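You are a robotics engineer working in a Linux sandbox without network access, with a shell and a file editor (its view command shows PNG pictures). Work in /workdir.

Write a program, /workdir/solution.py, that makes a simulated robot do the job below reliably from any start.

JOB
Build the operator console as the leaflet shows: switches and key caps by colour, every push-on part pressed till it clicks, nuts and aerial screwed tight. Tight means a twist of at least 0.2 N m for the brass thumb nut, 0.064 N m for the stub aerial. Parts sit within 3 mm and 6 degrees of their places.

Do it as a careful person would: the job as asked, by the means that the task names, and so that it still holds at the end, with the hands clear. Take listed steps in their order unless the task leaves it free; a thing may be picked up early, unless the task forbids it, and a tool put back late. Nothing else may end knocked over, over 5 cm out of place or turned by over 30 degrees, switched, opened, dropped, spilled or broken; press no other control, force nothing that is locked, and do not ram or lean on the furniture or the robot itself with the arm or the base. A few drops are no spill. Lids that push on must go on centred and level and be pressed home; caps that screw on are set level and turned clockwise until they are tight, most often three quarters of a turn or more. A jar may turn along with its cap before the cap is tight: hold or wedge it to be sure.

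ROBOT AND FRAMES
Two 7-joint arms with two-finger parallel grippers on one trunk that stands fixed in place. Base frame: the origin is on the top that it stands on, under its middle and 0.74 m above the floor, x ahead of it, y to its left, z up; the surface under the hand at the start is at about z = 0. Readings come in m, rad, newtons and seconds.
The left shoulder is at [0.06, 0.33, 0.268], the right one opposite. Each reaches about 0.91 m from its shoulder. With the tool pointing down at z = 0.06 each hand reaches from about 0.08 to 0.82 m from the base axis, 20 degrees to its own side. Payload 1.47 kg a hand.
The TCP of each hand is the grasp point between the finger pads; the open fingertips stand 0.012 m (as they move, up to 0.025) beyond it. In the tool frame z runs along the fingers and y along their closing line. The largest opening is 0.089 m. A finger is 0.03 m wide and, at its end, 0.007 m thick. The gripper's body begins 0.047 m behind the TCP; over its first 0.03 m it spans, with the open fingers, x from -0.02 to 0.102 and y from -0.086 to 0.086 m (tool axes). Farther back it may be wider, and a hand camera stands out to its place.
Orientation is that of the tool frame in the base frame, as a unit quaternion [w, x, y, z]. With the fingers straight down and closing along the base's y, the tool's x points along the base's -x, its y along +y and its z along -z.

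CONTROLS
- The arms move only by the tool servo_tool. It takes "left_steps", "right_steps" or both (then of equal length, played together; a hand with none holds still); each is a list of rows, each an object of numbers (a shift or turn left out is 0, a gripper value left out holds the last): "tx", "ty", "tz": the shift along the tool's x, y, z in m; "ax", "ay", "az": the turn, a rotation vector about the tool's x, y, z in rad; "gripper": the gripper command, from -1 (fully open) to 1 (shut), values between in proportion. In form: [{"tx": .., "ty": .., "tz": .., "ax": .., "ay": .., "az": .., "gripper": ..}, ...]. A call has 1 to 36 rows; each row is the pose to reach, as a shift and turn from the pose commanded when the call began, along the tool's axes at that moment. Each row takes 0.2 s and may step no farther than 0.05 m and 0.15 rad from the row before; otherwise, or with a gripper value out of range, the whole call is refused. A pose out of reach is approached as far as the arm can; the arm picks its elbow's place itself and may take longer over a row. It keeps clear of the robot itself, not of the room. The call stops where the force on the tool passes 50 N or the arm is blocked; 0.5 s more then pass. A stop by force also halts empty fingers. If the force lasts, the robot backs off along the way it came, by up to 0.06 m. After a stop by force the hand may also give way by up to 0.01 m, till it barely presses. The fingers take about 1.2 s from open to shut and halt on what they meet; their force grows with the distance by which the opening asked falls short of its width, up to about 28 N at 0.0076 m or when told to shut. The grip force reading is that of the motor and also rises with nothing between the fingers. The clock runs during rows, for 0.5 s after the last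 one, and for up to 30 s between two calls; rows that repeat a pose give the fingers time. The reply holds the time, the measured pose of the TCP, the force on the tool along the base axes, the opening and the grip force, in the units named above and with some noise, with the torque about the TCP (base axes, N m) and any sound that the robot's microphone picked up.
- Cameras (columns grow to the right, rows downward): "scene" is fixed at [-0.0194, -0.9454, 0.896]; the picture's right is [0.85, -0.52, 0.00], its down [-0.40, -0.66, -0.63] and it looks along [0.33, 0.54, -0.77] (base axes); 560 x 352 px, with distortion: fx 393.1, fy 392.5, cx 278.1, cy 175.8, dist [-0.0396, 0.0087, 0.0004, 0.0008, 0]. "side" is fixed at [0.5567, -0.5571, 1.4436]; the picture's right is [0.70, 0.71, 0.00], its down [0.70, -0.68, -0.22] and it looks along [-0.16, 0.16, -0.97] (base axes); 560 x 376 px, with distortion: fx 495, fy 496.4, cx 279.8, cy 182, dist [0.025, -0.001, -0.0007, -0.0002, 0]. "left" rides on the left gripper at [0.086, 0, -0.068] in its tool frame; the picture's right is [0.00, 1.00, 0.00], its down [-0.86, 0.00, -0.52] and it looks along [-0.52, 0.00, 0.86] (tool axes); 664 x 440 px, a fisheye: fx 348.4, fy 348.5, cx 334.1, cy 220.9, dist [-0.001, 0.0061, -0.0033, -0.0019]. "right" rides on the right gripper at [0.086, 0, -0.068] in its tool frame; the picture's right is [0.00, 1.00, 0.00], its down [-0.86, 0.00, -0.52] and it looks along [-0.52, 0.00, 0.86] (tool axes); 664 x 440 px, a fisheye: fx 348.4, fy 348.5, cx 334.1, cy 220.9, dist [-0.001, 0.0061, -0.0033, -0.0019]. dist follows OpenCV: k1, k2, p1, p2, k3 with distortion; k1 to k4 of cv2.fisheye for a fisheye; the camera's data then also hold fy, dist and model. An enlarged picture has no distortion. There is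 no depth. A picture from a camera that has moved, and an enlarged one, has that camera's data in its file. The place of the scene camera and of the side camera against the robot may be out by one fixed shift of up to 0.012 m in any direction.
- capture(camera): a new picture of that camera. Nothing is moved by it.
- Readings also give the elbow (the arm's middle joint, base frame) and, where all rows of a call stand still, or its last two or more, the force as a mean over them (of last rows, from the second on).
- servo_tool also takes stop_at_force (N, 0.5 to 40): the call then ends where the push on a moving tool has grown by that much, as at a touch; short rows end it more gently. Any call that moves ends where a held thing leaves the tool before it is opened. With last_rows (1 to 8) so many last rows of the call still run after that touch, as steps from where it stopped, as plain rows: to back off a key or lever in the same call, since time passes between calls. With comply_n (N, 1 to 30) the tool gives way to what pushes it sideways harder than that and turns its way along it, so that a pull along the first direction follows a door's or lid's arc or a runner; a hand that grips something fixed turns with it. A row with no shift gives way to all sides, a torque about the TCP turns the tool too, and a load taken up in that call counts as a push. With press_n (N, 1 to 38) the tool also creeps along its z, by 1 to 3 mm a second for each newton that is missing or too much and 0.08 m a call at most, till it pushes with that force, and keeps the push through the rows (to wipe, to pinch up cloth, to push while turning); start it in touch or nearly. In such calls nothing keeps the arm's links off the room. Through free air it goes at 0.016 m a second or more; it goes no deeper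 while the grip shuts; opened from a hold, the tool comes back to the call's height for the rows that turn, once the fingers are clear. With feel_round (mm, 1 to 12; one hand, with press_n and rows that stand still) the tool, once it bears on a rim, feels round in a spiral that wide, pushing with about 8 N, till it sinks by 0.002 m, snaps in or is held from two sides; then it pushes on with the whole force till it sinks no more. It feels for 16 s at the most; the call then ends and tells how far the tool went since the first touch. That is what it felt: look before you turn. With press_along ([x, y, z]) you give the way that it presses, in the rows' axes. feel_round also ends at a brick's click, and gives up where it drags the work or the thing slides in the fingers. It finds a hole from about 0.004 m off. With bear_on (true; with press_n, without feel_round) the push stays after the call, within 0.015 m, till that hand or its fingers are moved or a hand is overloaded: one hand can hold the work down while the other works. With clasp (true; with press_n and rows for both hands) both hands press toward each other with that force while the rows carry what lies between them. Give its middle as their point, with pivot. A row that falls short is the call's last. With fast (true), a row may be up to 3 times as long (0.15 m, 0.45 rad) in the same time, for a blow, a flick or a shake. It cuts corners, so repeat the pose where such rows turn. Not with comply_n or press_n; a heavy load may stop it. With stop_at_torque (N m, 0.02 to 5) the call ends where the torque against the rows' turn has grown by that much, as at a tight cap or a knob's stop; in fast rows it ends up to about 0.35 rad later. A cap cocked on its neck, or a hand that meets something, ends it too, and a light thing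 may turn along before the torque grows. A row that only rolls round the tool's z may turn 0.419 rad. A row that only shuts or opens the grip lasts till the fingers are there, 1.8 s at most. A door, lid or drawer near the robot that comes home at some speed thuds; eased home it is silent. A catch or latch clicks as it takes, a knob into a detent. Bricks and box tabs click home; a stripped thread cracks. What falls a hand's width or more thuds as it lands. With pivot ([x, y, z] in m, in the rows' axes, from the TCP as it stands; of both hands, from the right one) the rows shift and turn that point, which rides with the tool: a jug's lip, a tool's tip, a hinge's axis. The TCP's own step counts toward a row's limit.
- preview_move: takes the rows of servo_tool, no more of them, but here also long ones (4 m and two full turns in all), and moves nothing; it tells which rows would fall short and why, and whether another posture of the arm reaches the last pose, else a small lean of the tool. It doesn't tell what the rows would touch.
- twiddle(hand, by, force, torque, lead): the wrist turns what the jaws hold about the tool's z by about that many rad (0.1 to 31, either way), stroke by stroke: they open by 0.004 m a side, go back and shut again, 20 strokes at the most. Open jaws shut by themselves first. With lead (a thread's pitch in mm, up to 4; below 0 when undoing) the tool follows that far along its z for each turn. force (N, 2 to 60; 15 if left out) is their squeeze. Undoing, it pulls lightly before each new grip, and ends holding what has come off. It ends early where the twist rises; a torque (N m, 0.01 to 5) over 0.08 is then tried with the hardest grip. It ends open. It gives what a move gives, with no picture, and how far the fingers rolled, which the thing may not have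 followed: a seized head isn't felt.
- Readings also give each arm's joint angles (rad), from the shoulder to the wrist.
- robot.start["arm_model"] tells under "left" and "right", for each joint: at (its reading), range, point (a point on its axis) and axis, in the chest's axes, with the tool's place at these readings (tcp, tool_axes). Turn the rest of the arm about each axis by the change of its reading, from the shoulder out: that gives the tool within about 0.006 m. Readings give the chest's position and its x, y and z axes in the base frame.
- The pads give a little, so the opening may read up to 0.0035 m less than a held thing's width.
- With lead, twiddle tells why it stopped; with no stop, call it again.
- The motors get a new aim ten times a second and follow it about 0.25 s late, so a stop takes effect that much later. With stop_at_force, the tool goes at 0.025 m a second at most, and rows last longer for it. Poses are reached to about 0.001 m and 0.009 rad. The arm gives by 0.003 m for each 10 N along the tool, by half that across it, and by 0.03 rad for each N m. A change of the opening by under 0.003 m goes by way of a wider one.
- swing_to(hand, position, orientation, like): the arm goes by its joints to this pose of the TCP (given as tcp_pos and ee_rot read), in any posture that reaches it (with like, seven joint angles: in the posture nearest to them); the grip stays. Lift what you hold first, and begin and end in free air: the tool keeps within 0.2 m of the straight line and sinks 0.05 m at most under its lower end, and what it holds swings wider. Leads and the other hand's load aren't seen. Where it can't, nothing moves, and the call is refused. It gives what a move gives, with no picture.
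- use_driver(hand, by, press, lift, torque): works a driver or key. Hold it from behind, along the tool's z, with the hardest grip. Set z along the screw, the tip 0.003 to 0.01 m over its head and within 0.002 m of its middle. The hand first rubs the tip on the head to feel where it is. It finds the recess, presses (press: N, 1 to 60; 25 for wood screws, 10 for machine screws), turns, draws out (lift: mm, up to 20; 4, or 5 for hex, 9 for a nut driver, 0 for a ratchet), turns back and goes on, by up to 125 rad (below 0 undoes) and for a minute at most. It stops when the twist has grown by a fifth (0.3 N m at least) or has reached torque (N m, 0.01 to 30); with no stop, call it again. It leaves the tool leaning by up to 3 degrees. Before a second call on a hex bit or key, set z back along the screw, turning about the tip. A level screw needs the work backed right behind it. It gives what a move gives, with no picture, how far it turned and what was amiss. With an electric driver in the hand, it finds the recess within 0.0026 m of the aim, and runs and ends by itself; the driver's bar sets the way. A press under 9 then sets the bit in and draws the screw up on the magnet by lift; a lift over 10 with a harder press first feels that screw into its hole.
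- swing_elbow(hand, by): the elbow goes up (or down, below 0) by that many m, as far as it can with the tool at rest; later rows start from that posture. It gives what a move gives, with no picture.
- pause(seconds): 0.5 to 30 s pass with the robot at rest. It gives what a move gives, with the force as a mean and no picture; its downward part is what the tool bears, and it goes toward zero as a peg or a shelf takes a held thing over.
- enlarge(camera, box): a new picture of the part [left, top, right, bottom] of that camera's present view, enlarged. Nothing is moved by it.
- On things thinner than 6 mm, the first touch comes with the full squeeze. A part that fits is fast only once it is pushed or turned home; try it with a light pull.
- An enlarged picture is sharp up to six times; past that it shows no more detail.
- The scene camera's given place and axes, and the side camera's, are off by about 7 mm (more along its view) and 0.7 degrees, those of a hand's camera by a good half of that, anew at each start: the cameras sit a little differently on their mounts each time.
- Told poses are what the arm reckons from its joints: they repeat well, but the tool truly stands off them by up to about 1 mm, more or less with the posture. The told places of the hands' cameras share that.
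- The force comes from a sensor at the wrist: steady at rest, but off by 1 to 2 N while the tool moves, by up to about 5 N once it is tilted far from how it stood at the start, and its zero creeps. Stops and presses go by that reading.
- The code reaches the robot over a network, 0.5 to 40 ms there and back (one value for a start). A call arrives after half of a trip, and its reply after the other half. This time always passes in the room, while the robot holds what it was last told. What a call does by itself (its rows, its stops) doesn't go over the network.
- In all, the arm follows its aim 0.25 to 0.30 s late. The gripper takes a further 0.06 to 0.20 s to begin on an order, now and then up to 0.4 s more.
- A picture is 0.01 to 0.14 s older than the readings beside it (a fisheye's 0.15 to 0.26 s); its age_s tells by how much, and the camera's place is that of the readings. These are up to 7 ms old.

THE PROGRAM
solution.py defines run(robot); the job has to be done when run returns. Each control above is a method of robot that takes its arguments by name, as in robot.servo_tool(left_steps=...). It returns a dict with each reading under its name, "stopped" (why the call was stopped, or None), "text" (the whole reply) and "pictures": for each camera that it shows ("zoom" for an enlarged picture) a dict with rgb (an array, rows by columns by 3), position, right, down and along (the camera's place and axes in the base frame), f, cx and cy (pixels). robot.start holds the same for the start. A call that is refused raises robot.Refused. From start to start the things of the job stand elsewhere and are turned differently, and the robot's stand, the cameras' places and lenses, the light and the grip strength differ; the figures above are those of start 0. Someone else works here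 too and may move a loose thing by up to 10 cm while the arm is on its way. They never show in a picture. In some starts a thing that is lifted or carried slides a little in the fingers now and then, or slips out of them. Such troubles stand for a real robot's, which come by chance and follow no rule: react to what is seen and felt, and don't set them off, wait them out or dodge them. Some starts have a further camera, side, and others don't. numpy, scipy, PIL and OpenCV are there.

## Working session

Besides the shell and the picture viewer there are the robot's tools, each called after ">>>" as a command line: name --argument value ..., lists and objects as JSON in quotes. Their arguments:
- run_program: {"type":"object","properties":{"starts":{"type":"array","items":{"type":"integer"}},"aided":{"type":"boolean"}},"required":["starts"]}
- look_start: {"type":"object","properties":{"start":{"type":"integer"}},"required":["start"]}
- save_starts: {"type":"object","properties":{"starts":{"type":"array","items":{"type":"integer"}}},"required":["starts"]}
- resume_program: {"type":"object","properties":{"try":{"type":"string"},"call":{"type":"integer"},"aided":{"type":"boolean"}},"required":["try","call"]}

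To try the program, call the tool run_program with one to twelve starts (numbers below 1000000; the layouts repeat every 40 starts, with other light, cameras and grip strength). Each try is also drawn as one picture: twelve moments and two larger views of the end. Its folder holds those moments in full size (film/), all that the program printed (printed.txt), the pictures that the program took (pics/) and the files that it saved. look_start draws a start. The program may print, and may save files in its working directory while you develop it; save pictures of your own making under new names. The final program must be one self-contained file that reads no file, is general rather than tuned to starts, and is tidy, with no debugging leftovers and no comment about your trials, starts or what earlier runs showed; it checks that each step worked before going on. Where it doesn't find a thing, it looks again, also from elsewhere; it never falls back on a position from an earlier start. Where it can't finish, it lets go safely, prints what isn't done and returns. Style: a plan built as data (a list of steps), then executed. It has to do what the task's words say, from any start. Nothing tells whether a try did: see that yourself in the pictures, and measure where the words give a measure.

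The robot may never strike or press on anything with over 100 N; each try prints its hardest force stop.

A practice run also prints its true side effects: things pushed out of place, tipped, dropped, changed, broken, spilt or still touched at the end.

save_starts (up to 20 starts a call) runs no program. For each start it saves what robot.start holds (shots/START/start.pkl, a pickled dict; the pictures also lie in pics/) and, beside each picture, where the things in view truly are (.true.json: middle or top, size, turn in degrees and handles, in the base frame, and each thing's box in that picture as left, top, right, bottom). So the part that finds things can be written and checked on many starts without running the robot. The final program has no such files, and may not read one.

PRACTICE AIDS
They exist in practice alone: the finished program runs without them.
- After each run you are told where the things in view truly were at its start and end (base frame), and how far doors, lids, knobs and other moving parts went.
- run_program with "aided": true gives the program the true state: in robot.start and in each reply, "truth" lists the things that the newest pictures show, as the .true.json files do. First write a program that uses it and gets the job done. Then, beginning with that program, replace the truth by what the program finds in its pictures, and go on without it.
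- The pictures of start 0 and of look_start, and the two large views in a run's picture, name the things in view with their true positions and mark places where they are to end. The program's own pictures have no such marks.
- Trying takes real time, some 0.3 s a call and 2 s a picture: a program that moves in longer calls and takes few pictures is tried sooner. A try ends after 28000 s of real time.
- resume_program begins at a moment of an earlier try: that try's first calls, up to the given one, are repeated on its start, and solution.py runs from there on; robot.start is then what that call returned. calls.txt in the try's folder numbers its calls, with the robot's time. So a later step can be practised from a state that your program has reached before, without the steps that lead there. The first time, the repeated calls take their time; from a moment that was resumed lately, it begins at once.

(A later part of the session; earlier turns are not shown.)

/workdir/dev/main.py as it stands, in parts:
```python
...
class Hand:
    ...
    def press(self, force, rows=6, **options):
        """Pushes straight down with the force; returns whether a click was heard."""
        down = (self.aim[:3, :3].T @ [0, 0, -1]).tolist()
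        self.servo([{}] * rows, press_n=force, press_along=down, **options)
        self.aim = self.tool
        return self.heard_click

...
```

```bash
cd /workdir; grep -v "call \|observe\|preview\|] miss \|survey" runs/015_start12/log.txt | sed -e 's/ T \[[^]]*\]//; s/ q \[.*//; s/^\[[0-9]*\/[0-9]*\] //; s/, /,/g' | cut -c1-260 | tail -n +3
```

```text
mount left [1.0,2.7,1.6]mm [-3,6,4]mrad shell(0.335,-0.215,-90;0.39) [0.335,-0.215,0.0]
mount right [1.8,-0.7,-4.6]mm [3,0,1]mrad shell(0.336,-0.214,-90;0.39) [0.336,-0.214,-0.001]
===== motor
measured motor(0.498,-0.292,0;0.45) moved [-0.4,-1.7] v20
picked right w 0.0196 gf 28.00 [0.5,-0.29,0.1,-2.75,0.0]
held 0.64 [2.5,0.5,-2.4]mm [0,-30,0]mrad v21
seat 0.77 [0.7,0.2,0.0]mm [0,0,1]mrad
touch gap -0.20 xy [0.2,-0.1] F [-0.8,0.3,-1.0] w 0.0196 ['heard: snap']
after 0.60 [0.2,0.1,-1.0]mm [0,0,0]mrad v22
===== motor
measured motor(0.517,-0.172,0;0.30) moved [-1.2,0.1] v23
pick MISHAP the fingers did not close on the motor
measure MISHAP the motor is not where it was
pick MISHAP the motor is not where it was
measured motor(0.464,-0.089,0;0.38) moved [0.4,-0.9] v26
picked right w 0.0196 gf 28.10 [0.46,-0.09,0.1,-2.36,0.0]
held 0.61 [3.2,0.5,-2.7]mm [-2,-33,0]mrad v27
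seat 0.77 [0.3,-0.3,-0.0]mm [0,0,-2]mrad
touch gap 0.50 xy [0.2,-0.1] F [1.1,-0.2,-2.7] w 0.0196 ['heard: snap']
after 0.59 [-0.1,0.1,-0.3]mm [0,0,0]mrad v28
===== battery
missed [-1.8,0.2,1.2]mm [-4,-4,-5]mrad 9 []
measured battery(0.429,0.027,166;0.43) moved [-1.3,0.7] v29
picked right w 0.05 gf 27.60 [0.43,0.03,0.09,2.9,-0.0]
held 0.72 [-0.7,0.7,-0.6]mm [5,69,10]mrad v30
seat 0.95 [-0.5,-0.3,0.0]mm [0,0,-1]mrad
touch gap 0.20 xy [0.4,-0.2] F [0.2,-0.2,0.6] w 0.05 []
press7 gap 0 xy [0.8,-0.1] F [-2.2,-0.7,6.6] w 0.05 []
press12 gap 0 xy [0.8,-0.1] F [-3.4,0.1,11.8] w 0.05 []
press20 gap -0.10 xy [0.8,0.0] F [-6.3,-0.9,18.4] w 0.05 []
press28 gap -0.80 xy [1.1,0.1] F [-9.3,-4.5,27.4] w 0.05 []
press36 gap -0.90 xy [1.1,0.1] F [-13.5,-6.7,37.7] w 0.05 []
missed [-0.0,-0.1,4.9]mm [0,0,0]mrad 6 []
pull gap -0.80 xy [1.1,0.2] F [-6.6,-3.7,21.1] w 0.05 []
back gap -0.70 xy [1.0,0.1] F [-0.4,-0.3,1.3] w 0.05 []
after 0.55 [-0.0,-0.4,-0.1]mm [0,0,1]mrad v31
===== board
measured board(0.173,-0.546,-148;0.91) moved [-0.7,-2.4] v32
picked right w 0.02 gf 27.70 [0.18,-0.56,0.1,-2.58,0.0]
held 0.78 [0.2,0.4,-0.7]mm [-2,-8,0]mrad v33
seat 0.70 [-0.6,0.5,-0.0]mm [0,0,0]mrad
touch gap 10.50 xy [-0.0,0.1] F [-0.1,-0.1,-0.7] w 0.02 []
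press7 gap 0.70 xy [0.5,0.2] F [-4.2,-1.8,9.4] w 0.02 []
press12 gap 0.70 xy [0.5,0.2] F [-3.8,-1.9,9.1] w 0.02 []
press20 gap 0.60 xy [0.6,0.3] F [-7.9,-3.2,18.1] w 0.02 []
press28 gap 0.60 xy [0.6,0.3] F [-10.8,-4.6,26.7] w 0.02 []
press36 gap -2.40 xy [0.5,0.8] F [-14.1,-1.7,34.2] w 0.02 []
missed [-0.0,-0.2,5.1]mm [-1,-1,3]mrad 6 []
pull gap -2.50 xy [0.3,0.8] F [-9.4,-1.3,21.2] w 0.02 []
back gap -2.50 xy [0.3,0.8] F [-8.5,0.7,20.3] w 0.02 []
missed [-1.9,-0.2,7.4]mm [-3,0,0]mrad 5 []
picked NONE
picked NONE
===== encoder
measured encoder(0.501,-0.524,39;0.48) moved [0.2,-1.4] v35
picked right w 0.0188 gf 28.10 [0.5,-0.52,0.1,2.25,-0.0]
held 0.35 [1.1,0.3,-0.8]mm [-1,-30,-2]mrad v36
seat 0.63 [0.2,-0.4,0.0]mm [0,0,-1]mrad
touch gap 1.70 xy [0.3,-0.4] F [1.6,-0.2,-0.2] w 0.0188 ['heard: snap']
after 0.74 [0.4,0.3,0.7]mm [0,0,-2]mrad v37
===== joystick
measured joystick(0.557,0.040,64;0.66) moved [-1.0,-1.1] v38
picked right w 0.028 gf 28.20 [0.56,0.04,0.1,-2.03,0.0]
held 0.59 [0.3,0.5,0.7]mm [0,-12,-1]mrad v39
seat 0.86 [0.6,0.0,-0.0]mm [0,0,0]mrad
touch gap 1.40 xy [0.2,0.0] F [0.4,0.5,-1.0] w 0.028 ['heard: snap']
after 0.74 [0.2,-0.2,0.6]mm [0,0,6]mrad v40
===== red switch
measured red switch(0.249,-0.419,71;0.71) moved [-0.0,-1.4] v41
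picked right w 0.0148 gf 28.20 [0.25,-0.42,0.1,2.8,-0.0]
held 0.42 [2.9,0.4,-3.4]mm [-2,4,1]mrad v42
seat 0.57 [-0.9,0.7,-0.0]mm [0,0,0]mrad
touch gap 5.20 xy [0.7,-0.1] F [0.1,-0.1,1.1] w 0.0148 []
press7 gap 4.80 xy [0.9,0.1] F [-0.4,-0.6,7.6] w 0.0148 []
press12 gap 4.90 xy [2.4,0.1] F [-1.5,-0.2,12.0] w 0.0148 []
press20 gap 4.30 xy [3.8,0.5] F [-2.2,-0.4,20.0] w 0.0148 []
press28 gap 4.40 xy [5.3,0.8] F [-2.7,-1.0,27.1] w 0.0148 []
press36 gap 1.20 xy [6.9,0.8] F [-3.4,-0.5,33.1] w 0.0148 []
missed [-0.1,-0.1,4.9]mm [1,3,3]mrad 6 []
pull gap 1.30 xy [6.8,0.7] F [1.4,0.4,20.1] w 0.0148 []
back gap 1.80 xy [5.8,1.0] F [-0.8,-0.4,3.5] w 0.0148 []
after 0.37 [0.1,0.2,-1.4]mm [0,0,9]mrad v43
===== blue switch
measured blue switch(0.348,-0.606,55;0.58) moved [0.0,0.5] v44
picked right w 0.0152 gf 28.20 [0.35,-0.61,0.1,2.52,-0.0]
held 0.46 [2.5,0.6,-3.3]mm [-1,-9,0]mrad v45
seat 0.65 [-0.6,0.0,0.0]mm [0,0,1]mrad
touch gap 1.20 xy [-0.0,-0.2] F [-0.8,-0.3,-0.7] w 0.0152 ['heard: snap']
after 0.71 [-0.2,0.3,0.1]mm [0,0,10]mrad v46
===== yellow switch
measured yellow switch(0.351,-0.390,64;0.65) moved [-0.6,-1.1] v47
picked right w 0.0152 gf 28.00 [0.35,-0.39,0.1,2.69,-0.0]
held 0.34 [1.8,0.5,-2.0]mm [0,-38,-1]mrad v48
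seat 0.38 [0.3,0.1,0.0]mm [0,0,4]mrad
touch gap 2.20 xy [0.3,0.1] F [-0.1,-0.6,1.7] w 0.0152 []
press7 gap 1.30 xy [0.1,-0.2] F [-0.7,-0.6,4.3] w 0.0152 ['heard: snap']
after 0.75 [-0.1,0.6,-0.1]mm [0,0,3]mrad v49
===== green switch
measured green switch(0.473,-0.369,-5;0.64) moved [0.2,-2.5] v50
picked right w 0.0148 gf 27.60 [0.47,-0.37,0.1,3.06,0.0]
held 0.42 [-1.4,0.2,1.1]mm [-1,-7,2]mrad v51
seat 0.56 [0.3,0.6,0.0]mm [0,0,-2]mrad
touch gap 0.80 xy [-0.3,0.5] F [-1.2,-0.3,0.0] w 0.0148 ['heard: snap']
after 0.60 [0.2,-0.3,0.4]mm [0,0,11]mrad v52
===== plate
measured plate(0.232,0.081,71;1.00) moved [-0.1,1.3] v53
picked right w 0.028 gf 28.00 [0.23,0.08,0.1,-1.91,-0.0]
held 0.85 [-0.1,-0.4,-0.8]mm [3,-1,0]mrad v54
seat 0 [-0.0,0.0,-0.0]mm [0,0,0]mrad
touch gap 8.70 xy [-0.7,0.0] F [-0.1,-0.5,-2.7] w 0.028 []
press7 gap 1.60 xy [-0.0,-0.4] F [-2.4,-1.3,4.6] w 0.028 []
press12 gap 1.40 xy [0.1,-0.5] F [-4.0,-1.9,8.8] w 0.028 []
press20 gap 1.20 xy [-0.0,-0.4] F [-7.2,-2.3,14.5] w 0.028 []
press28 gap 0.80 xy [0.1,-0.2] F [-11.1,-4.3,24.9] w 0.028 []
press36 gap -1.30 xy [0.2,0.1] F [-13.8,-5.2,31.3] w 0.028 []
missed [0.0,0.1,5.0]mm [0,0,-3]mrad 7 []
pull gap -1.30 xy [0.1,0.1] F [-7.6,-3.0,17.2] w 0.028 []
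back gap -1.20 xy [-0.0,0.1] F [0.1,0.0,-2.9] w 0.028 []
after 0.96 [0.1,-0.4,0.3]mm [0,0,0]mrad v55
===== nut
missed [-0.2,2.4,0.8]mm [-1,-4,3]mrad 20 []
missed [-0.8,2.2,0.2]mm [0,0,-4]mrad 2 []
measured nut(0.676,0.011,-0;0.69) moved [-0.6,-1.7] v56
picked left w 0.026 gf 27.60 [0.68,0.01,0.1,2.35,-0.0]
held 0.88 [0.2,-0.0,0.1]mm [0,19,0]mrad v57
seat 0.38 [-0.9,-0.6,0.0]mm [0,0,1]mrad
touch gap 8.70 xy [-0.8,-0.5] F [0.3,-0.9,-1.8] w 0.0252 []
press5 gap 8.70 xy [-0.8,-0.5] F [-2.7,1.0,4.2] w 0.0252 []
twiddle gap 5.00 xy [-0.6,-0.6] F [0.1,-0.3,0.5] w 0.0384 ['fingers rolled: 19.024','strokes: 7']
twiddle gap 2.60 xy [-0.6,-1.0] F [-0.3,-0.3,0.4] w 0.0384 ['fingers rolled: 15.708','strokes: 6']
twiddle gap 1.60 xy [-0.5,-0.3] F [-0.3,0.0,0.4] w 0.0388 ['fingers rolled: 4.677','strokes: 6','stopped: the twist at the wrist rose to the torque asked for']
after 0.82 [0.1,0.7,-0.4]mm [0,0,0]mrad v58
===== nut
no way left [0.169,0.61,0.36,4.342,0.0]
missed [0.1,3.4,1.3]mm [-2,-1,4]mrad 20 []
missed [-0.3,2.3,0.9]mm [-2,-1,3]mrad 2 []
measured nut(0.491,0.119,-0;0.82) moved [0.6,-1.4] v59
picked right w 0.0256 gf 27.80 [0.49,0.12,0.09,-1.97,-0.0]
held 0.94 [0.6,0.5,-0.9]mm [-1,23,0]mrad v60
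seat 0.53 [-0.0,0.1,0.0]mm [0,0,-1]mrad
touch gap 9.00 xy [-0.2,-0.2] F [1.1,0.3,-1.8] w 0.0256 []
press5 gap 8.90 xy [-0.1,-0.2] F [-1.5,-0.4,3.7] w 0.0256 []
twiddle gap 4.30 xy [-0.8,-0.1] F [0.2,0.0,0.7] w 0.0384 ['fingers rolled: 18.5','strokes: 7']
twiddle gap 0.40 xy [-0.6,-0.3] F [0.1,0.0,0.7] w 0.0384 ['fingers rolled: 16.406','strokes: 6']
twiddle gap -1.70 xy [-0.3,-0.4] F [0.3,0.0,0.8] w 0.0384 ['fingers rolled: 2.321','strokes: 4','stopped: the twist at the wrist rose to the torque asked for']
after 0.75 [0.3,-1.6,0.5]mm [0,0,0]mrad v61
===== red cap
measured red cap(0.512,-0.381,0;0.73) moved [-0.6,-1.2] v62
picked right w 0.0196 gf 27.90 [0.51,-0.38,0.09,-2.36,0.0]
held 0.70 [0.5,0.5,0.1]mm [0,-25,0]mrad v63
seat 0.68 [-0.3,-0.3,0.0]mm [0,0,-2]mrad
touch gap -1.00 xy [0.3,-0.2] F [0.2,-0.3,1.3] w 0.0196 []
press7 gap -1.00 xy [0.6,-0.1] F [-1.9,-0.9,7.0] w 0.0196 []
press12 gap -0.90 xy [1.3,0.4] F [-4.7,-1.5,13.4] w 0.0196 []
press20 gap -1.20 xy [1.6,0.5] F [-4.9,-3.0,19.6] w 0.0196 []
press28 gap -3.40 xy [2.6,0.6] F [-7.4,-2.3,26.9] w 0.0196 []
press36 gap -3.40 xy [2.7,0.6] F [-11.4,-3.3,36.1] w 0.0196 []
missed [-0.0,0.0,5.0]mm [0,0,0]mrad 6 []
pull gap -3.40 xy [2.7,0.6] F [-4.6,-1.2,20.3] w 0.0196 []
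back gap -3.30 xy [2.9,0.6] F [0.5,-0.7,1.7] w 0.0196 []
after 0.68 [-0.3,0.2,-3.5]mm [0,0,0]mrad v64
===== blue cap
measured blue cap(0.397,-0.406,-0;0.71) moved [0.0,-2.3] v65
picked right w 0.02 gf 28.20 [0.4,-0.41,0.09,2.75,-0.0]
held 0.70 [0.3,0.5,-0.1]mm [-1,-22,0]mrad v66
seat 0.61 [-0.3,1.1,0.0]mm [0,0,-2]mrad
touch gap 7.20 xy [-0.3,0.2] F [0.2,0.3,1.6] w 0.02 []
press7 gap 3.20 xy [-0.4,-0.0] F [-3.2,-0.3,6.7] w 0.02 []
press12 gap 1.80 xy [-0.8,-0.0] F [-6.3,-1.1,11.7] w 0.02 ['heard: snap']
missed [0.1,0.6,3.8]mm [-7,1,0]mrad 5 []
after 0.74 [-0.1,-0.6,1.8]mm [0,0,0]mrad v67
missed [-0.1,0.0,2.4]mm [-7,1,-3]mrad 2 []
===== yellow cap
missed [0.5,0.1,2.6]mm [6,4,0]mrad 20 []
measured yellow cap(0.455,-0.564,-0;0.59) moved [-0.6,-0.6] v68
missed [0.5,-1.1,2.0]mm [3,1,0]mrad 2 []
picked right w 0.0196 gf 27.20 [0.45,-0.56,0.09,2.36,0.0]
held 0.50 [0.1,0.5,-0.3]mm [0,-22,0]mrad v69
seat 0.43 [0.0,-0.3,0.0]mm [0,0,2]mrad
touch gap 7.50 xy [-0.0,-0.1] F [-0.5,0.1,1.9] w 0.0196 []
press7 gap 3.10 xy [-0.3,-0.1] F [-2.4,-1.2,7.1] w 0.0196 []
press12 gap 1.80 xy [-0.5,0.1] F [-8.1,-1.6,15.0] w 0.0196 ['heard: snap']
missed [-0.3,0.5,3.5]mm [-7,-1,-3]mrad 5 []
after 0.57 [-0.0,-0.5,1.9]mm [0,0,0]mrad v70
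missed [-0.2,-0.0,2.4]mm [-7,-1,-2]mrad 2 []
===== green cap
measured green cap(0.357,-0.504,0;0.65) moved [-0.7,-1.5] v71
picked right w 0.02 gf 27.90 [0.36,-0.5,0.09,2.75,0.0]
held 0.60 [-0.3,0.5,0.8]mm [0,-38,0]mrad v72
seat 0.41 [-0.1,-0.5,0.0]mm [0,0,0]mrad
touch gap 7.30 xy [0.3,0.1] F [-0.8,0.2,2.0] w 0.02 []
press7 gap 2.80 xy [0.2,0.4] F [-2.5,-1.0,7.2] w 0.02 []
press12 gap 2.00 xy [-0.3,0.3] F [-5.8,0.0,10.9] w 0.02 ['heard: snap']
missed [-0.2,0.4,3.1]mm [-7,0,-1]mrad 5 []
after 0.55 [-0.2,-0.1,2.3]mm [0,0,0]mrad v73
missed [-0.2,0.2,2.3]mm [-7,0,-1]mrad 2 []
===== knob
missed [-0.1,1.8,1.5]mm [3,1,5]mrad 20 []
measured knob(0.479,-0.644,-0;0.44) moved [-0.3,-1.9] v74
picked right w 0.0276 gf 28.20 [0.48,-0.64,0.09,2.35,-0.0]
held 0.48 [1.3,0.4,-1.9]mm [-1,14,0]mrad v75
seat 0.40 [0.7,-0.5,0.0]mm [0,0,2]mrad
touch gap 2.10 xy [0.6,0.0] F [0.5,-0.2,1.6] w 0.0276 ['heard: snap']
after 0.72 [0.4,-0.5,-0.2]mm [0,0,0]mrad v76
===== grip
measured grip(0.438,-0.501,-0;0.64) moved [0.8,-3.1] v77
picked right w 0.0248 gf 27.70 [0.44,-0.5,0.11,2.75,0.0]
held 0.86 [1.0,0.5,-0.2]mm [1,-73,0]mrad v78
seat 0.64 [-0.3,0.6,0.0]mm [0,0,4]mrad
touch gap 1.30 xy [0.3,0.0] F [-0.1,-0.2,-0.1] w 0.0248 ['heard: snap']
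after 0.77 [0.4,-0.0,-0.3]mm [0,0,0]mrad v79
===== aerial
missed [0.1,-1.9,2.0]mm [-6,-6,-6]mrad 20 []
missed [-0.4,-1.7,1.6]mm [-4,-7,-6]mrad 1 []
measured aerial(0.623,-0.562,0;0.90) moved [-1.1,-1.0] v80
picked right w 0.018 gf 27.70 [0.62,-0.56,0.11,1.96,0.0]
held 0.58 [-1.3,0.3,0.6]mm [-1,-17,0]mrad v81
seat 0.61 [1.5,-1.1,-0.0]mm [0,0,-1]mrad
touch gap 6.70 xy [0.3,0.6] F [-0.2,0.4,1.1] w 0.018 []
press5 gap 4.40 xy [-0.6,0.2] F [-2.7,2.1,4.7] w 0.018 []
twiddle gap 3.50 xy [-1.4,0.2] F [0.1,0.1,1.0] w 0.0264 ['fingers rolled: 3.508','strokes: 4','stopped: the twist at the wrist rose to the torque asked for']
after 0.96 [-0.4,-0.1,3.8]mm [0,0,0]mrad v82
end
```

View /workdir/runs/015_start12/film.png

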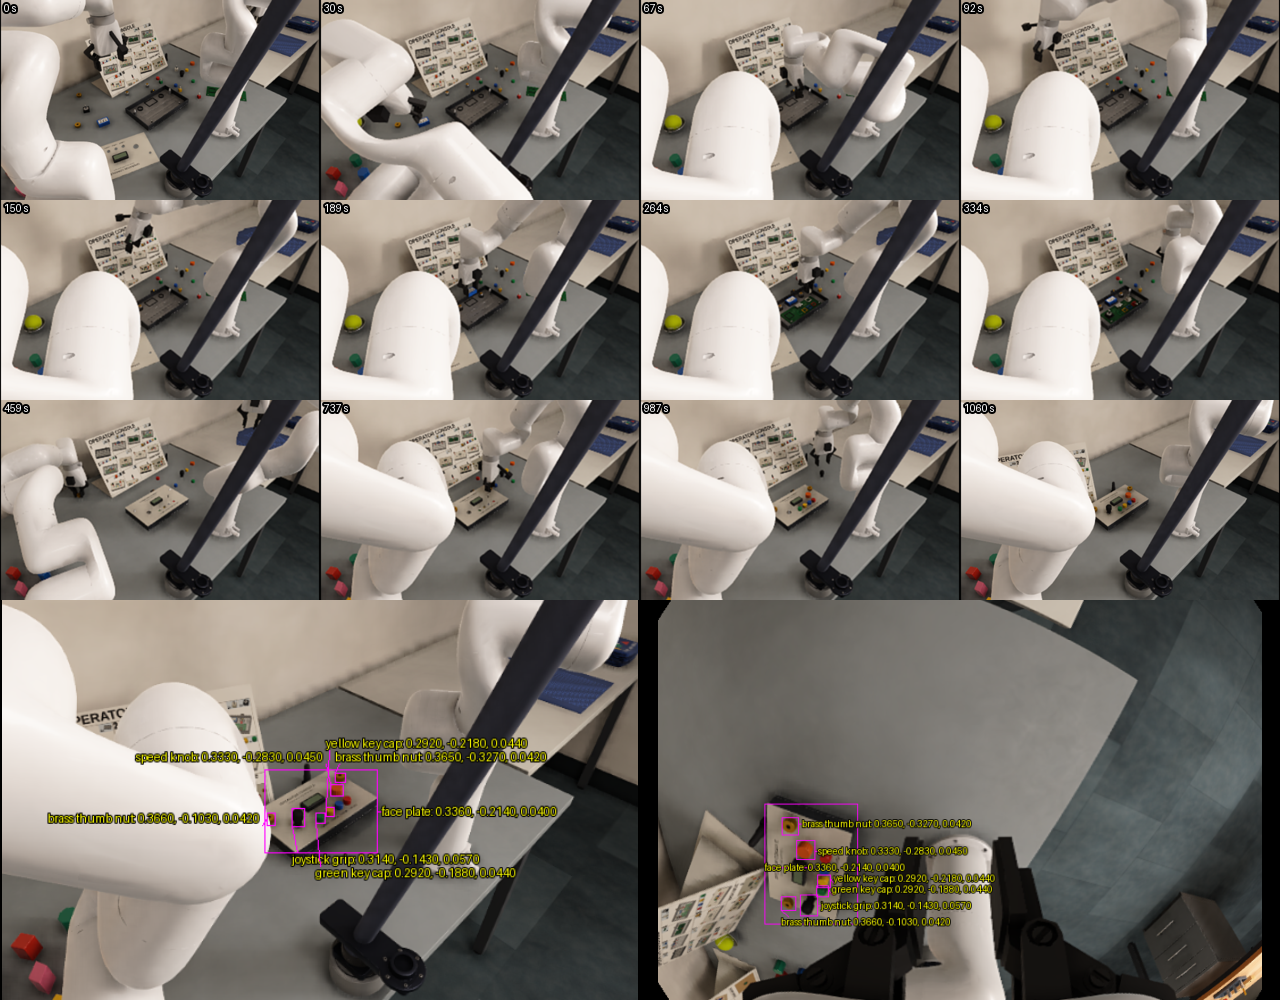

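```bash
cd /workdir; cat > dev/lg.sh <<'E'
#!/bin/bash
# lg.sh run [grep -v pattern]
grep -v "${2:-call \|observe\|preview\|] miss \|survey\|missed\|] seat\|press[123][0-9]\|pull\|back}" /workdir/runs/$1/log.txt | sed -e 's/ T \[[^]]*\]//; s/ q \[.*//; s/^\[[0-9]*\/[0-9]*\] //; s/, /,/g; s/ w 0\.[0-9]* \[\]//; s/mrad//; s/ gf .*//' | cut -c1-${3:-200} | awk '/^=====/{printf "\n%s ", $0; next}{printf "| %s ", $0}END{print ""}'
E
chmod +x dev/lg.sh; for s in 0 3 10; do echo "#### $s"; dev/lg.sh 015_start$s "call \|observe\|preview\|] miss \|survey\|missed\|] seat\|press[23][0-9]\|pull\|back\|picked [rl]\|after\|^  \|pick MISHAP" | cut -c1-700; done; cd dev;  python3 view.py 015_start12 42 43 63 64
```

```text
#### 0
| no way left [0.229,-0.009,0.119,-0.299,0.0] | mount left [-7.4,-1.6,-3.0]mm [-2,18,-26] shell(0.342,-0.310,-91;0.32) [0.342,-0.31,0.0] | mount right [2.0,-4.1,6.4]mm [-10,-1,8] shell(0.336,-0.314,-91;0.32) [0.336,-0.314,-0.001] 
===== motor | measure MISHAP the motor is not where it was | measure MISHAP the motor is not where it was | measured motor(0.422,-0.129,-0;0.43) moved [0.1,-0.8] v23 
===== motor | measure MISHAP the motor is not where it was | measure MISHAP the motor is not where it was | measure MISHAP the motor is not where it was 
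===== battery | picked NONE | picked NONE | picked NONE 
===== board | measured board(0.274,-0.595,-93;0.94) moved [-0.1,-2.8] v29 | held 0.88 [1.4,-0.4,-0.6]mm [2,6,-7] v30 | touch gap 11.50 xy [0.5,-0.3] F [0.3,0.6,0.0] | press7 gap 3.30 xy [0.3,0.0] F [0.8,3.2,0.8] | press12 gap 0.60 xy [0.3,0.3] F [-3.1,3.5,9.4] 
===== encoder | measured encoder(0.349,-0.781,-3;0.38) moved [-0.6,-0.4] v32 | held 0.45 [-2.5,0.2,0.9]mm [-3,25,2] v33 | touch gap 2.20 xy [0.3,0.1] F [0.0,0.0,0.8] | press7 gap 1.10 xy [0.5,0.0] F [-2.2,0.6,6.4] w 0.0187 ['heard: snap'] 
===== joystick | measured joystick(0.488,-0.096,26;0.65) moved [0.8,0.4] v35 | held 0.59 [-1.1,0.4,0.8]mm [0,-22,-3] v36 | touch gap 1.90 xy [0.1,-0.3] F [-0.3,0.5,0.7] | press7 gap 0.90 xy [-0.4,0.2] F [-2.6,-0.9,6.6] w 0.0281 ['heard: snap'] 
===== red switch | measured red switch(0.382,-0.559,23;0.70) moved [-3.1,-0.4] v38 | held 0.38 [1.1,-0.3,-2.2]mm [-1,59,1] v39 | touch gap 1.30 xy [0.1,-0.2] F [-0.3,2.0,-0.7] w 0.0151 ['heard: snap'] 
===== blue switch | measured blue switch(0.446,-0.605,76;0.49) moved [1.5,-2.8] v41 | held 0.38 [2.1,0.5,-2.8]mm [0,6,-5] v42 | touch gap 1.30 xy [0.1,0.2] F [-0.7,1.5,-0.3] w 0.0151 ['heard: snap'] 
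===== yellow switch | measured yellow switch(0.415,-0.506,3;0.57) moved [1.0,-1.6] v44 | held 0.35 [2.0,0.4,-2.7]mm [1,-20,-4] v45 | touch gap 1.10 xy [0.1,0.2] F [0.2,0.8,-0.7] w 0.0148 ['heard: snap'] 
===== green switch | measured green switch(0.349,-0.599,79;0.44) moved [-2.1,0.7] v47 | held 0.38 [-0.8,0.0,-0.5]mm [0,7,-1] v48 | touch gap 3.70 xy [0.8,0.3] F [-0.6,-0.3,0.4] | press7 gap 0.60 xy [0.2,0.1] F [-2.4,-0.6,4.0] w 0.0151 ['heard: snap'] 
===== plate | measured plate(0.213,-0.014,-24;0.94) moved [-1.2,-4.6] v50 | held 0.89 [1.1,-0.4,-0.4]mm [2,4,-7] v51 | touch gap 5.20 xy [0.0,0.3] F [-0.1,-0.3,-3.1] | press7 gap 0.90 xy [0.2,0.6] F [-1.4,-1.6,3.8] | press12 gap 0.90 xy [0.2,0.6] F [-5.5,-0.9,11.2] 
===== nut | measured nut(0.487,-0.212,0;0.61) moved [2.9,-0.3] v53 | held 0.94 [0.3,0.4,-0.8]mm [-1,16,0] v54 | touch gap 9.30 xy [-0.4,-0.1] F [-0.2,-0.2,0.5] | press5 gap 8.50 xy [-0.3,0.4] F [-1.4,-0.9,3.2] | twiddle gap 5.20 xy [-1.8,-0.6] F [0.3,-0.3,0.4] w 0.0383 ['fingers rolled: 19.373','strokes: 7'] | twiddle gap 1.90 xy [-1.8,-0.4] F [0.3,-0.6,0.6] w 0.0383 ['fingers rolled: 15.708','strokes: 6'] | twiddle gap 1.10 xy [-2.0,-0.4] F [0.4,-0.4,0.5] w 0.0383 ['fingers rolled: 3.176','strokes: 4','stopped: the twist at the wrist rose to the torque asked for'] 
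===== nut | measured nut(0.528,0.075,-0;0.50) moved [0.3,-0.6] v56 | held 0.90 [0.0,0.4,-1.0]mm [-1,13,0] v57 | touch gap 8.70 xy [0.3,0.2] F [0.1,-0.3,0.9] | press5 gap 8.70 xy [0.4,0.2] F [-2.4,0.6,6.6] | twiddle gap 6.30 xy [-1.1,0.8] F [0.7,-0.4,0.4] w 0.0383 ['fingers rolled: 19.024','strokes: 7'] | twiddle gap 3.60 xy [-1.6,0.3] F [0.5,-0.2,0.7] w 0.0383 ['fingers rolled: 15.708','strokes: 6'] | twiddle gap 3.20 xy [-2.0,0.7] F [0.3,0.2,0.8] w 0.0383 ['fingers rolled: 3.176','strokes: 4','stopped: the twist at the wrist rose to the torque asked for'] 
===== red cap | measured red cap(0.395,-0.629,-0;0.66) moved [2.1,-4.6] v59 | held 0.79 [0.8,0.4,-0.3]mm [0,-25,0] v60 | touch gap 3.20 xy [0.6,0.2] F [0.5,-0.5,1.7] | press7 gap 3.40 xy [1.3,0.3] F [-0.5,-1.1,6.4] | press12 gap 2.00 xy [1.5,0.2] F [-4.1,-0.2,12.8] w 0.0193 ['heard: snap'] 
===== blue cap | measured blue cap(0.485,-0.482,-0;0.58) moved [-1.9,-2.9] v62 | held 0.66 [-0.7,0.4,-0.2]mm [-1,-26,0] v63 | touch gap 3.20 xy [0.4,-0.6] F [0.6,0.1,0.8] | press7 gap 2.80 xy [0.9,0.3] F [-0.1,-0.7,6.6] | press12 gap 1.80 xy [0.8,-0.0] F [-5.0,0.2,13.3] w 0.02 ['heard: snap'] 
===== yellow cap | measured yellow cap(0.524,-0.604,0;0.56) moved [-1.6,-1.8] v65 | held 0.55 [0.2,0.4,-0.3]mm [0,-34,0] v66 | touch gap 7.30 xy [-0.1,0.5] F [0.1,-0.1,1.2] | press7 gap 3.10 xy [-0.0,0.4] F [-3.7,-1.2,7.2] | press12 gap 1.90 xy [-0.9,0.2] F [-8.0,0.0,14.9] w 0.0196 ['heard: snap'] 
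===== green cap | measured green cap(0.376,-0.482,-0;0.60) moved [-1.0,-3.4] v68 | held 0.68 [-0.3,0.4,0.2]mm [0,-33,0] v69 | touch gap 2.80 xy [0.1,-0.3] F [0.4,0.2,2.2] | press7 gap 2.60 xy [0.4,-0.1] F [-2.2,0.1,7.4] | press12 gap 1.50 xy [-0.0,-0.2] F [-4.8,-1.4,13.8] w 0.02 ['heard: snap'] 
===== knob | measure MISHAP the knob is not where it was | measure MISHAP the knob is not where it was | measure MISHAP the knob is not where it was 
===== grip | measured grip(0.149,-0.623,0;0.63) moved [-0.3,-7.2] v75 | held 0.84 [1.4,0.4,-0.7]mm [0,-78,0] v76 | touch gap 1.20 xy [0.1,-0.1] F [0.4,1.3,-0.2] w 0.0248 ['heard: snap'] 
===== aerial | measured aerial(0.556,-0.671,-0;0.79) moved [-1.7,-2.2] v78 | set_down MISHAP there is no room to put the aerial down | set_down MISHAP there is no room to put the aerial down | <run_path>.Mishap: there is no room to put the aerial down |  | During handling of the above exception,another exception occurred: |  | <run_path>.Mishap: there is no room to put the aerial down |  | end 
#### 3
| no way left [0.355,-0.117,0.119,-0.169,0.0] | mount left [-2.2,-3.8,-1.2]mm [-6,6,16] shell(0.335,-0.115,-90;0.38) [0.335,-0.115,-0.0] | mount right [-2.1,-1.0,1.1]mm [-1,4,-3] shell(0.335,-0.115,-89;0.38) [0.335,-0.115,0.001] 
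===== motor | measure MISHAP the motor is not where it was | measure MISHAP the motor is not where it was | measure MISHAP the motor is not where it was 
===== motor | measured motor(0.502,-0.115,-0;0.46) moved [3.1,0.5] v25 | held 0.57 [2.9,-1.1,-2.3]mm [2,-34,0] v26 | touch gap -1.70 xy [0.2,-0.7] F [-0.3,-0.8,-1.7] w 0.02 ['heard: snap'] 
===== battery | measured battery(0.546,0.330,31;0.52) moved [0.7,1.7] v28 | held 0.80 [1.0,1.3,-0.2]mm [0,-52,-15] v29 | touch gap -1.80 xy [-0.3,-0.5] F [0.0,-0.9,0.5] | press7 gap -1.80 xy [0.2,-0.8] F [-1.6,0.9,6.1] | press12 gap -1.70 xy [0.1,-0.7] F [-2.3,2.7,10.1] 
===== board | measured board(0.220,-0.440,174;0.80) moved [0.6,-0.4] v31 | held 0.80 [-1.4,-0.3,1.1]mm [-1,-9,6] v32 | touch gap 10.50 xy [0.7,0.3] F [-0.3,0.0,-0.6] | press7 gap 4.40 xy [0.6,-0.8] F [0.8,-2.4,-0.2] | press12 gap -1.40 xy [0.5,-0.4] F [-3.0,-3.4,9.3] | picked NONE | picked NONE 
===== encoder | no way left [0.19,-0.306,0.105,2.129,0.0] | measured encoder(0.194,-0.305,31;0.54) moved [3.6,1.3] v34 | held 0.37 [-2.3,-1.0,2.6]mm [7,16,-11] v35 | touch gap 2.80 xy [0.2,-0.5] F [0.0,0.0,0.1] | press7 gap 2.40 xy [0.8,-1.7] F [-0.6,0.6,7.0] | press12 gap 2.50 xy [1.0,-2.6] F [-0.9,1.8,11.7] 
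===== joystick | measured joystick(0.177,-0.115,8;0.64) moved [-1.2,-0.7] v37 | held 0.56 [-1.4,-1.1,1.7]mm [3,4,-3] v38 | touch gap 2.90 xy [0.4,0.2] F [-0.2,0.1,0.2] | press7 gap 2.70 xy [0.5,0.1] F [-0.5,2.6,6.6] | press12 gap 2.60 xy [1.2,-0.7] F [-1.3,2.7,10.5] 
===== red switch | measured red switch(0.268,-0.327,76;0.72) moved [1.9,-0.8] v40 | held 0.31 [1.9,-0.4,-2.6]mm [1,6,-1] v41 | touch gap -0.80 xy [-0.8,-0.2] F [-0.6,0.4,-0.5] w 0.0151 ['heard: snap'] 
===== blue switch | measured blue switch(0.402,-0.468,29;0.70) moved [0.4,-1.9] v43 | held 0.23 [-0.4,-0.3,0.9]mm [0,13,4] v44 | touch gap 2.40 xy [0.6,0.2] F [-0.1,0.4,0.0] | press7 gap -0.90 xy [0.4,-0.2] F [-0.2,-2.4,6.3] w 0.0148 ['heard: snap'] 
===== yellow switch | measured yellow switch(0.212,-0.187,-6;0.48) moved [-2.2,-0.2] v46 | held 0.31 [1.4,-0.3,-0.6]mm [0,-11,1] v47 | touch gap -0.70 xy [0.2,0.1] F [-0.8,0.0,-1.5] w 0.0148 ['heard: snap'] 
===== green switch | measured green switch(0.356,-0.412,12;0.76) moved [1.5,-1.1] v49 | held 0.54 [1.5,-0.1,-0.9]mm [-1,-16,2] v50 | touch gap -0.20 xy [0.2,-0.3] F [-0.3,0.0,-1.4] w 0.0148 ['heard: snap'] 
===== plate | measured plate(0.276,0.199,-166;0.92) moved [0.6,2.2] v52 | held 0.89 [-1.1,-0.3,1.2]mm [-4,4,4] v53 | touch gap 11.60 xy [0.4,0.1] F [-0.9,0.2,-2.7] | press7 gap 11.10 xy [0.7,0.1] F [-1.0,-2.6,4.6] | press12 gap 10.30 xy [0.3,-0.0] F [-5.3,-3.9,10.6] | measure MISHAP the plate is not where it was 
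===== nut | measured nut(0.469,0.111,-0;0.50) moved [0.9,3.1] v81 | held 0.87 [-0.8,-0.2,0.8]mm [0,18,0] v82 | touch gap 7.30 xy [0.1,-0.3] F [-0.4,0.1,0.2] | press5 gap 7.30 xy [0.1,-0.3] F [-1.3,-0.5,2.5] | twiddle gap 2.50 xy [0.4,-0.1] F [-0.6,0.4,-0.1] w 0.0385 ['fingers rolled: 19.373','strokes: 7'] | twiddle gap -2.20 xy [-1.2,-0.4] F [-0.7,0.2,0.1] w 0.0385 ['fingers rolled: 15.708','strokes: 6'] | twiddle gap -3.70 xy [-0.7,-0.4] F [-0.2,-0.1,-0.3] w 0.0385 ['fingers rolled: 2.321','strokes: 3','stopped: the twist at the wrist rose to the torque asked for'] 
===== nut | measured nut(0.500,0.187,-0;0.46) moved [-1.1,1.7] v84 | held 0.88 [0.3,-1.2,-1.2]mm [4,12,0] v85 | touch gap 7.20 xy [-0.3,-0.5] F [-0.6,-0.6,0.5] | press5 gap 7.20 xy [-0.4,-0.4] F [-1.3,-0.2,4.5] | twiddle gap 3.40 xy [-0.4,-0.9] F [-0.5,0.0,-0.2] w 0.0385 ['fingers rolled: 19.024','strokes: 7'] | twiddle gap 0.20 xy [-0.9,-0.8] F [-0.7,-0.1,0.1] w 0.0385 ['fingers rolled: 15.533','strokes: 6'] | twiddle gap 0.40 xy [0.4,-0.1] F [-0.4,-0.1,0.1] w 0.0393 ['fingers rolled: 3.595','strokes: 5','stopped: the twist at the wrist rose to the torque asked for'] 
===== red cap | measured red cap(0.480,-0.296,-0;0.52) moved [-2.9,0.2] v87 | held 0.56 [-0.9,-0.1,1.9]mm [0,-32,0] v88 | touch gap 5.50 xy [-0.2,0.3] F [-0.1,-0.5,0.4] | press7 gap 0.70 xy [0.5,0.4] F [-1.3,-1.8,7.8] | press12 gap -0.40 xy [0.4,-0.1] F [-0.8,-3.5,10.3] w 0.0195 ['heard: snap'] 
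===== blue cap | measured blue cap(0.410,-0.281,0;0.66) moved [3.3,-1.6] v90 | no way right [0.293,-0.148,0.094,-1.558,-0.002] | held 0.61 [-0.9,-0.2,2.0]mm [-1,-27,0] v91 | touch gap 1.20 xy [-0.2,0.0] F [-0.5,0.2,-0.1] | press7 gap -0.40 xy [0.6,0.5] F [-1.6,-1.8,6.0] w 0.02 ['heard: snap'] 
===== yellow cap | measured yellow cap(0.491,-0.509,0;0.47) moved [-0.3,-0.0] v93 | held 0.48 [-1.7,-0.2,2.8]mm [2,-41,0] v94 | touch gap 5.20 xy [0.1,0.4] F [-0.3,0.0,-0.3] | press7 gap 0.10 xy [0.5,-0.1] F [-1.1,-1.7,6.4] w 0.0195 ['heard: snap'] 
===== green cap | measured green cap(0.422,-0.335,0;0.41) moved [1.7,0.7] v96 | held 0.63 [-1.1,-0.1,2.0]mm [-1,-20,0] v97 | touch gap 1.50 xy [0.2,0.3] F [-0.1,0.1,0.8] | press7 gap 1.20 xy [0.5,0.3] F [0.0,0.0,6.9] | press12 gap 0.20 xy [0.5,0.5] F [-2.3,-3.5,12.6] w 0.02 ['heard: snap'] 
===== knob | measured knob(0.231,-0.556,-0;0.66) moved [-0.8,-2.2] v138 | held 0.53 [0.3,-0.7,0.3]mm [1,34,0] v139 | touch gap 1.60 xy [0.6,0.2] F [-0.2,0.0,0.0] w 0.0276 ['heard: snap'] 
===== grip | measured grip(0.384,-0.526,0;0.68) moved [-0.6,-2.3] v141 | held 0.90 [-1.1,-0.2,2.1]mm [1,-70,0] v142 | touch gap 1.10 xy [0.4,0.3] F [0.0,-0.2,-0.3] w 0.0247 ['heard: snap'] 
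===== aerial | measured aerial(0.589,-0.514,0;0.53) moved [-1.8,0.2] v144 | held 1.00 [-0.8,-0.2,0.8]mm [1,-9,0] v145 | touch gap 2.20 xy [0.3,-0.4] F [0.5,-0.1,0.7] | press5 gap 2.20 xy [0.3,-0.4] F [-1.2,-1.6,5.2] | twiddle gap -0.30 xy [0.4,0.2] F [-0.2,-0.3,0.1] w 0.0265 ['fingers rolled: 18.326','strokes: 7'] | twiddle gap -0.50 xy [0.6,-0.4] F [-0.1,-0.2,-0.1] w 0.0265 ['fingers rolled: 0.192','strokes: 2','stopped: the twist at the wrist rose to the torque asked for'] | end 
#### 10
| no way left [0.351,-0.22,0.119,-0.262,0.0] | no way left [0.274,-0.216,0.123,3.138,0.4] | mount left [-3.0,-1.6,-1.0]mm [-2,12,-8] shell(0.335,-0.215,-89;0.41) [0.335,-0.215,0.001] | mount right [-4.6,1.7,-2.1]mm [7,3,0] shell(0.335,-0.215,-91;0.41) [0.335,-0.215,-0.001] 
===== motor | measured motor(0.530,0.035,0;0.46) moved [-3.0,0.6] v20 | held 0.54 [1.0,-1.0,-0.2]mm [1,-31,0] v21 | touch gap 5.00 xy [-0.4,-0.2] F [-0.1,0.7,0.3] | press7 gap 1.10 xy [-0.5,0.1] F [-1.1,0.4,-0.1] | press12 gap -0.80 xy [-0.8,-0.3] F [-4.2,5.1,9.8] w 0.0199 ['heard: snap'] | measure MISHAP the motor is not where it was | measure MISHAP the motor is not where it was 
===== motor | measured motor(0.409,0.145,0;0.34) moved [1.0,-0.9] v26 | held 0.54 [2.4,0.5,-1.3]mm [1,-36,0] v27 | touch gap 0.10 xy [0.0,-0.2] F [1.3,-0.7,-5.1] w 0.0199 ['heard: snap'] 
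===== battery | measured battery(0.673,0.043,62;0.49) moved [-4.1,1.3] v29 | set down battery(0.420,-0.006,62;1.00) | no way left [0.42,-0.006,0.103,1.08,0.0] | measured battery(0.421,-0.008,61;0.42) moved [1.1,-2.1] v30 | held 0.70 [-0.5,-0.8,-0.8]mm [-8,-65,9] v31 | touch gap 0.50 xy [0.3,0.4] F [0.4,0.4,0.4] | press7 gap 0.40 xy [0.6,0.3] F [-1.5,1.1,7.4] | press12 gap 0.10 xy [1.2,0.2] F [-3.7,0.4,12.3] 
===== board | measured board(0.110,-0.547,56;0.82) moved [0.1,-2.9] v33 | no way right [0.328,-0.217,0.094,-1.579,0.003] | set down board(0.120,-0.546,101;1.00) | measured board(0.120,-0.546,101;0.85) moved [-0.2,0.6] v34 | held 0.82 [-0.1,0.3,-0.1]mm [-3,-3,-5] v35 | touch gap 0.70 xy [0.3,-0.3] F [0.4,0.7,0.9] | press7 gap 0.50 xy [0.4,-0.1] F [-2.5,0.3,6.0] | press12 gap -0 xy [0.6,0.0] F [-4.1,-1.5,10.6] 
===== encoder | measure MISHAP the encoder is not where it was | measured encoder(0.358,-0.674,2;0.32) moved [-0.1,-0.8] v39 | held 0.57 [1.4,0.5,-0.4]mm [0,-29,-4] v40 | touch gap 1.00 xy [0.5,-0.1] F [-0.1,0.6,-0.2] w 0.0188 ['heard: snap'] 
===== joystick | measured joystick(0.481,0.078,-0;0.65) moved [-2.1,-2.7] v42 | held 0.62 [-1.4,0.4,1.8]mm [0,17,-3] v43 | touch gap 0.70 xy [-0.4,-0.1] F [-1.3,1.3,-0.5] w 0.0279 ['heard: snap'] 
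===== red switch | measured red switch(0.350,-0.498,14;0.64) moved [-0.3,-1.1] v45 | held 0.53 [2.6,0.8,-2.0]mm [2,-5,-1] v46 | touch gap 1.00 xy [1.1,0.1] F [0.9,1.7,-0.8] w 0.0148 ['heard: snap'] 
===== blue switch | measured blue switch(0.405,-0.663,12;0.66) moved [0.1,0.2] v48 | held 0.49 [2.1,0.5,-1.4]mm [0,6,-9] v49 | touch gap 0.80 xy [0.9,0.5] F [0.4,0.9,-1.1] w 0.0148 ['heard: snap'] 
===== yellow switch | measured yellow switch(0.221,-0.344,55;0.56) moved [-0.4,-0.7] v51 | picked NONE | picked NONE 
===== green switch | measured green switch(0.238,-0.523,11;0.61) moved [-2.4,1.0] v52 | held 0.42 [-0.8,0.1,1.9]mm [-1,-33,2] v53 | touch gap 1.20 xy [0.8,0.5] F [0.5,3.0,-1.0] w 0.0148 ['heard: snap'] 
===== plate | measured plate(0.254,0.118,-108;0.99) moved [1.3,0.4] v55 | held 0.84 [0.2,0.3,0.5]mm [-6,0,-5] v56 | touch gap 12.70 xy [0.3,-0.1] F [-0.6,0.7,-2.0] | press7 gap 12.40 xy [0.7,0.4] F [-1.2,0.7,4.9] | press12 gap 11.90 xy [0.9,0.5] F [-4.2,0.2,10.4] 
===== nut | measured nut(0.557,0.091,-0;0.82) moved [0.4,-0.4] v58 | held 0.89 [0.7,0.5,0.0]mm [-1,19,0] v59 | touch gap 8.30 xy [0.2,0.6] F [1.0,1.2,-2.0] | press5 gap 8.30 xy [0.2,0.6] F [-2.1,-1.1,5.7] | twiddle gap 5.00 xy [1.2,0.7] F [-0.1,0.7,0.5] w 0.0384 ['fingers rolled: 18.151','strokes: 7'] | twiddle gap 2.20 xy [1.9,1.7] F [0.0,0.5,0.3] w 0.0384 ['fingers rolled: 15.708','strokes: 6'] | twiddle gap 0.10 xy [1.1,1.1] F [0.3,0.6,0.5] w 0.0384 ['fingers rolled: 7.662','strokes: 7','stopped: the twist at the wrist rose to the torque asked for'] 
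===== nut | no way right [0.169,-0.61,0.36,1.942,0.0] | measured nut(0.558,0.191,-0;0.86) moved [-1.4,1.6] v61 | set down nut(0.480,0.143,157;1.00) | go MISHAP the right hand was stopped on its way | measured nut(0.481,0.141,0;0.57) moved [1.4,-1.2] v62 | held 0.91 [1.1,0.5,-2.1]mm [-1,18,0] v63 | touch gap 11.00 xy [0.7,0.5] F [0.0,0.9,1.2] | press5 gap 11.00 xy [0.6,0.5] F [1.3,2.8,3.4] | twiddle gap 7.10 xy [0.4,0.4] F [-0.3,1.0,0.3] w 0.0388 ['fingers rolled: 19.199','strokes: 7'] | twiddle gap 3.50 xy [0.0,0.7] F [-0.3,0.6,0.3] w 0.0388 ['fingers rolled: 15.708','strokes: 6'] | twiddle gap 3.10 xy [0.3,0.8] F [-0.4,0.6,0.4] w 0.0395 ['fingers rolled: 3.194','strokes: 4','stopped: the tw
===== red cap | measured red cap(0.396,-0.503,-0;0.72) moved [-1.1,-1.6] v65 | held 0.76 [0.1,0.4,0.6]mm [1,-31,0] v66 | touch gap 6.30 xy [0.4,0.4] F [-0.3,1.1,0.2] | press7 gap 1.60 xy [1.5,0.5] F [-1.3,1.5,5.9] w 0.0192 ['heard: snap'] 
===== blue cap | measured blue cap(0.395,-0.407,-0;0.64) moved [-1.6,-2.0] v68 | held 0.79 [0.4,0.4,0.3]mm [1,-25,0] v69 | touch gap 7.10 xy [0.1,0.0] F [-0.6,1.3,0.7] | press7 gap 2.70 xy [0.3,0.3] F [-2.9,4.0,6.2] | press12 gap 1.70 xy [-0.1,1.0] F [-6.8,3.0,13.3] w 0.0196 ['heard: snap'] 
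===== yellow cap | measured yellow cap(0.275,-0.594,-0;0.58) moved [-1.9,-1.5] v110 | held 0.75 [1.0,0.5,0.1]mm [0,-41,0] v111 | touch gap -1.30 xy [0.0,-0.0] F [-0.2,1.3,1.1] | press7 gap -1.30 xy [0.6,0.2] F [-2.4,0.4,7.1] | press12 gap -1.30 xy [0.7,0.2] F [-3.2,0.5,12.3] 
===== green cap | measured green cap(0.342,-0.381,0;0.56) moved [-1.6,-2.6] v152 | held 0.74 [-0.2,0.5,0.4]mm [-1,-23,0] v153 | touch gap 2.90 xy [-0.3,0.1] F [-0.6,1.0,0.8] | press7 gap 2.70 xy [0.0,0.4] F [-1.4,0.8,6.1] | press12 gap 1.70 xy [0.6,1.0] F [-3.0,-0.4,11.5] w 0.0199 ['heard: snap'] 
===== knob | measured knob(0.474,-0.614,0;0.59) moved [-0.2,-1.4] v194 | held 0.44 [1.2,0.5,-0.9]mm [0,24,0] v195 | touch gap 9.20 xy [0.3,0.3] F [0.0,1.1,0.5] | press7 gap 1.40 xy [0.5,-0.0] F [-1.1,1.9,6.1] w 0.0276 ['heard: snap'] 
===== grip | measured grip(0.498,-0.511,-0;0.74) moved [0.1,-1.8] v197 | held 0.87 [0.9,0.4,0.4]mm [-2,-68,0] v198 | touch gap 0.60 xy [0.3,0.9] F [-0.4,1.4,0.8] w 0.0239 ['heard: snap'] 
===== aerial | measured aerial(0.456,-0.555,0;0.88) moved [-3.2,-0.4] v200 | measured aerial(0.456,-0.556,0;0.88) moved [0.1,-1.1] v201 | measured aerial(0.456,-0.557,-0;0.88) moved [-0.4,-1.1] v202 | held 0.57 [-0.3,0.4,-0.5]mm [-2,-4,0] v203 | touch gap 3.30 xy [0.1,-0.3] F [-0.5,1.9,0.9] | press5 gap 3.30 xy [0.2,-0.3] F [-5.7,0.2,10.0] | twiddle gap 0.50 xy [0.2,0.4] F [-0.8,1.2,0.0] w 0.0264 ['fingers rolled: 18.151','strokes: 7'] | twiddle gap -0.10 xy [0.3,0.3] F [-0.3,1.2,0.3] w 0.0264 ['fingers rolled: 0.367','strokes: 2','stopped: the twist at the wrist rose to the torque asked for'] | end 
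```

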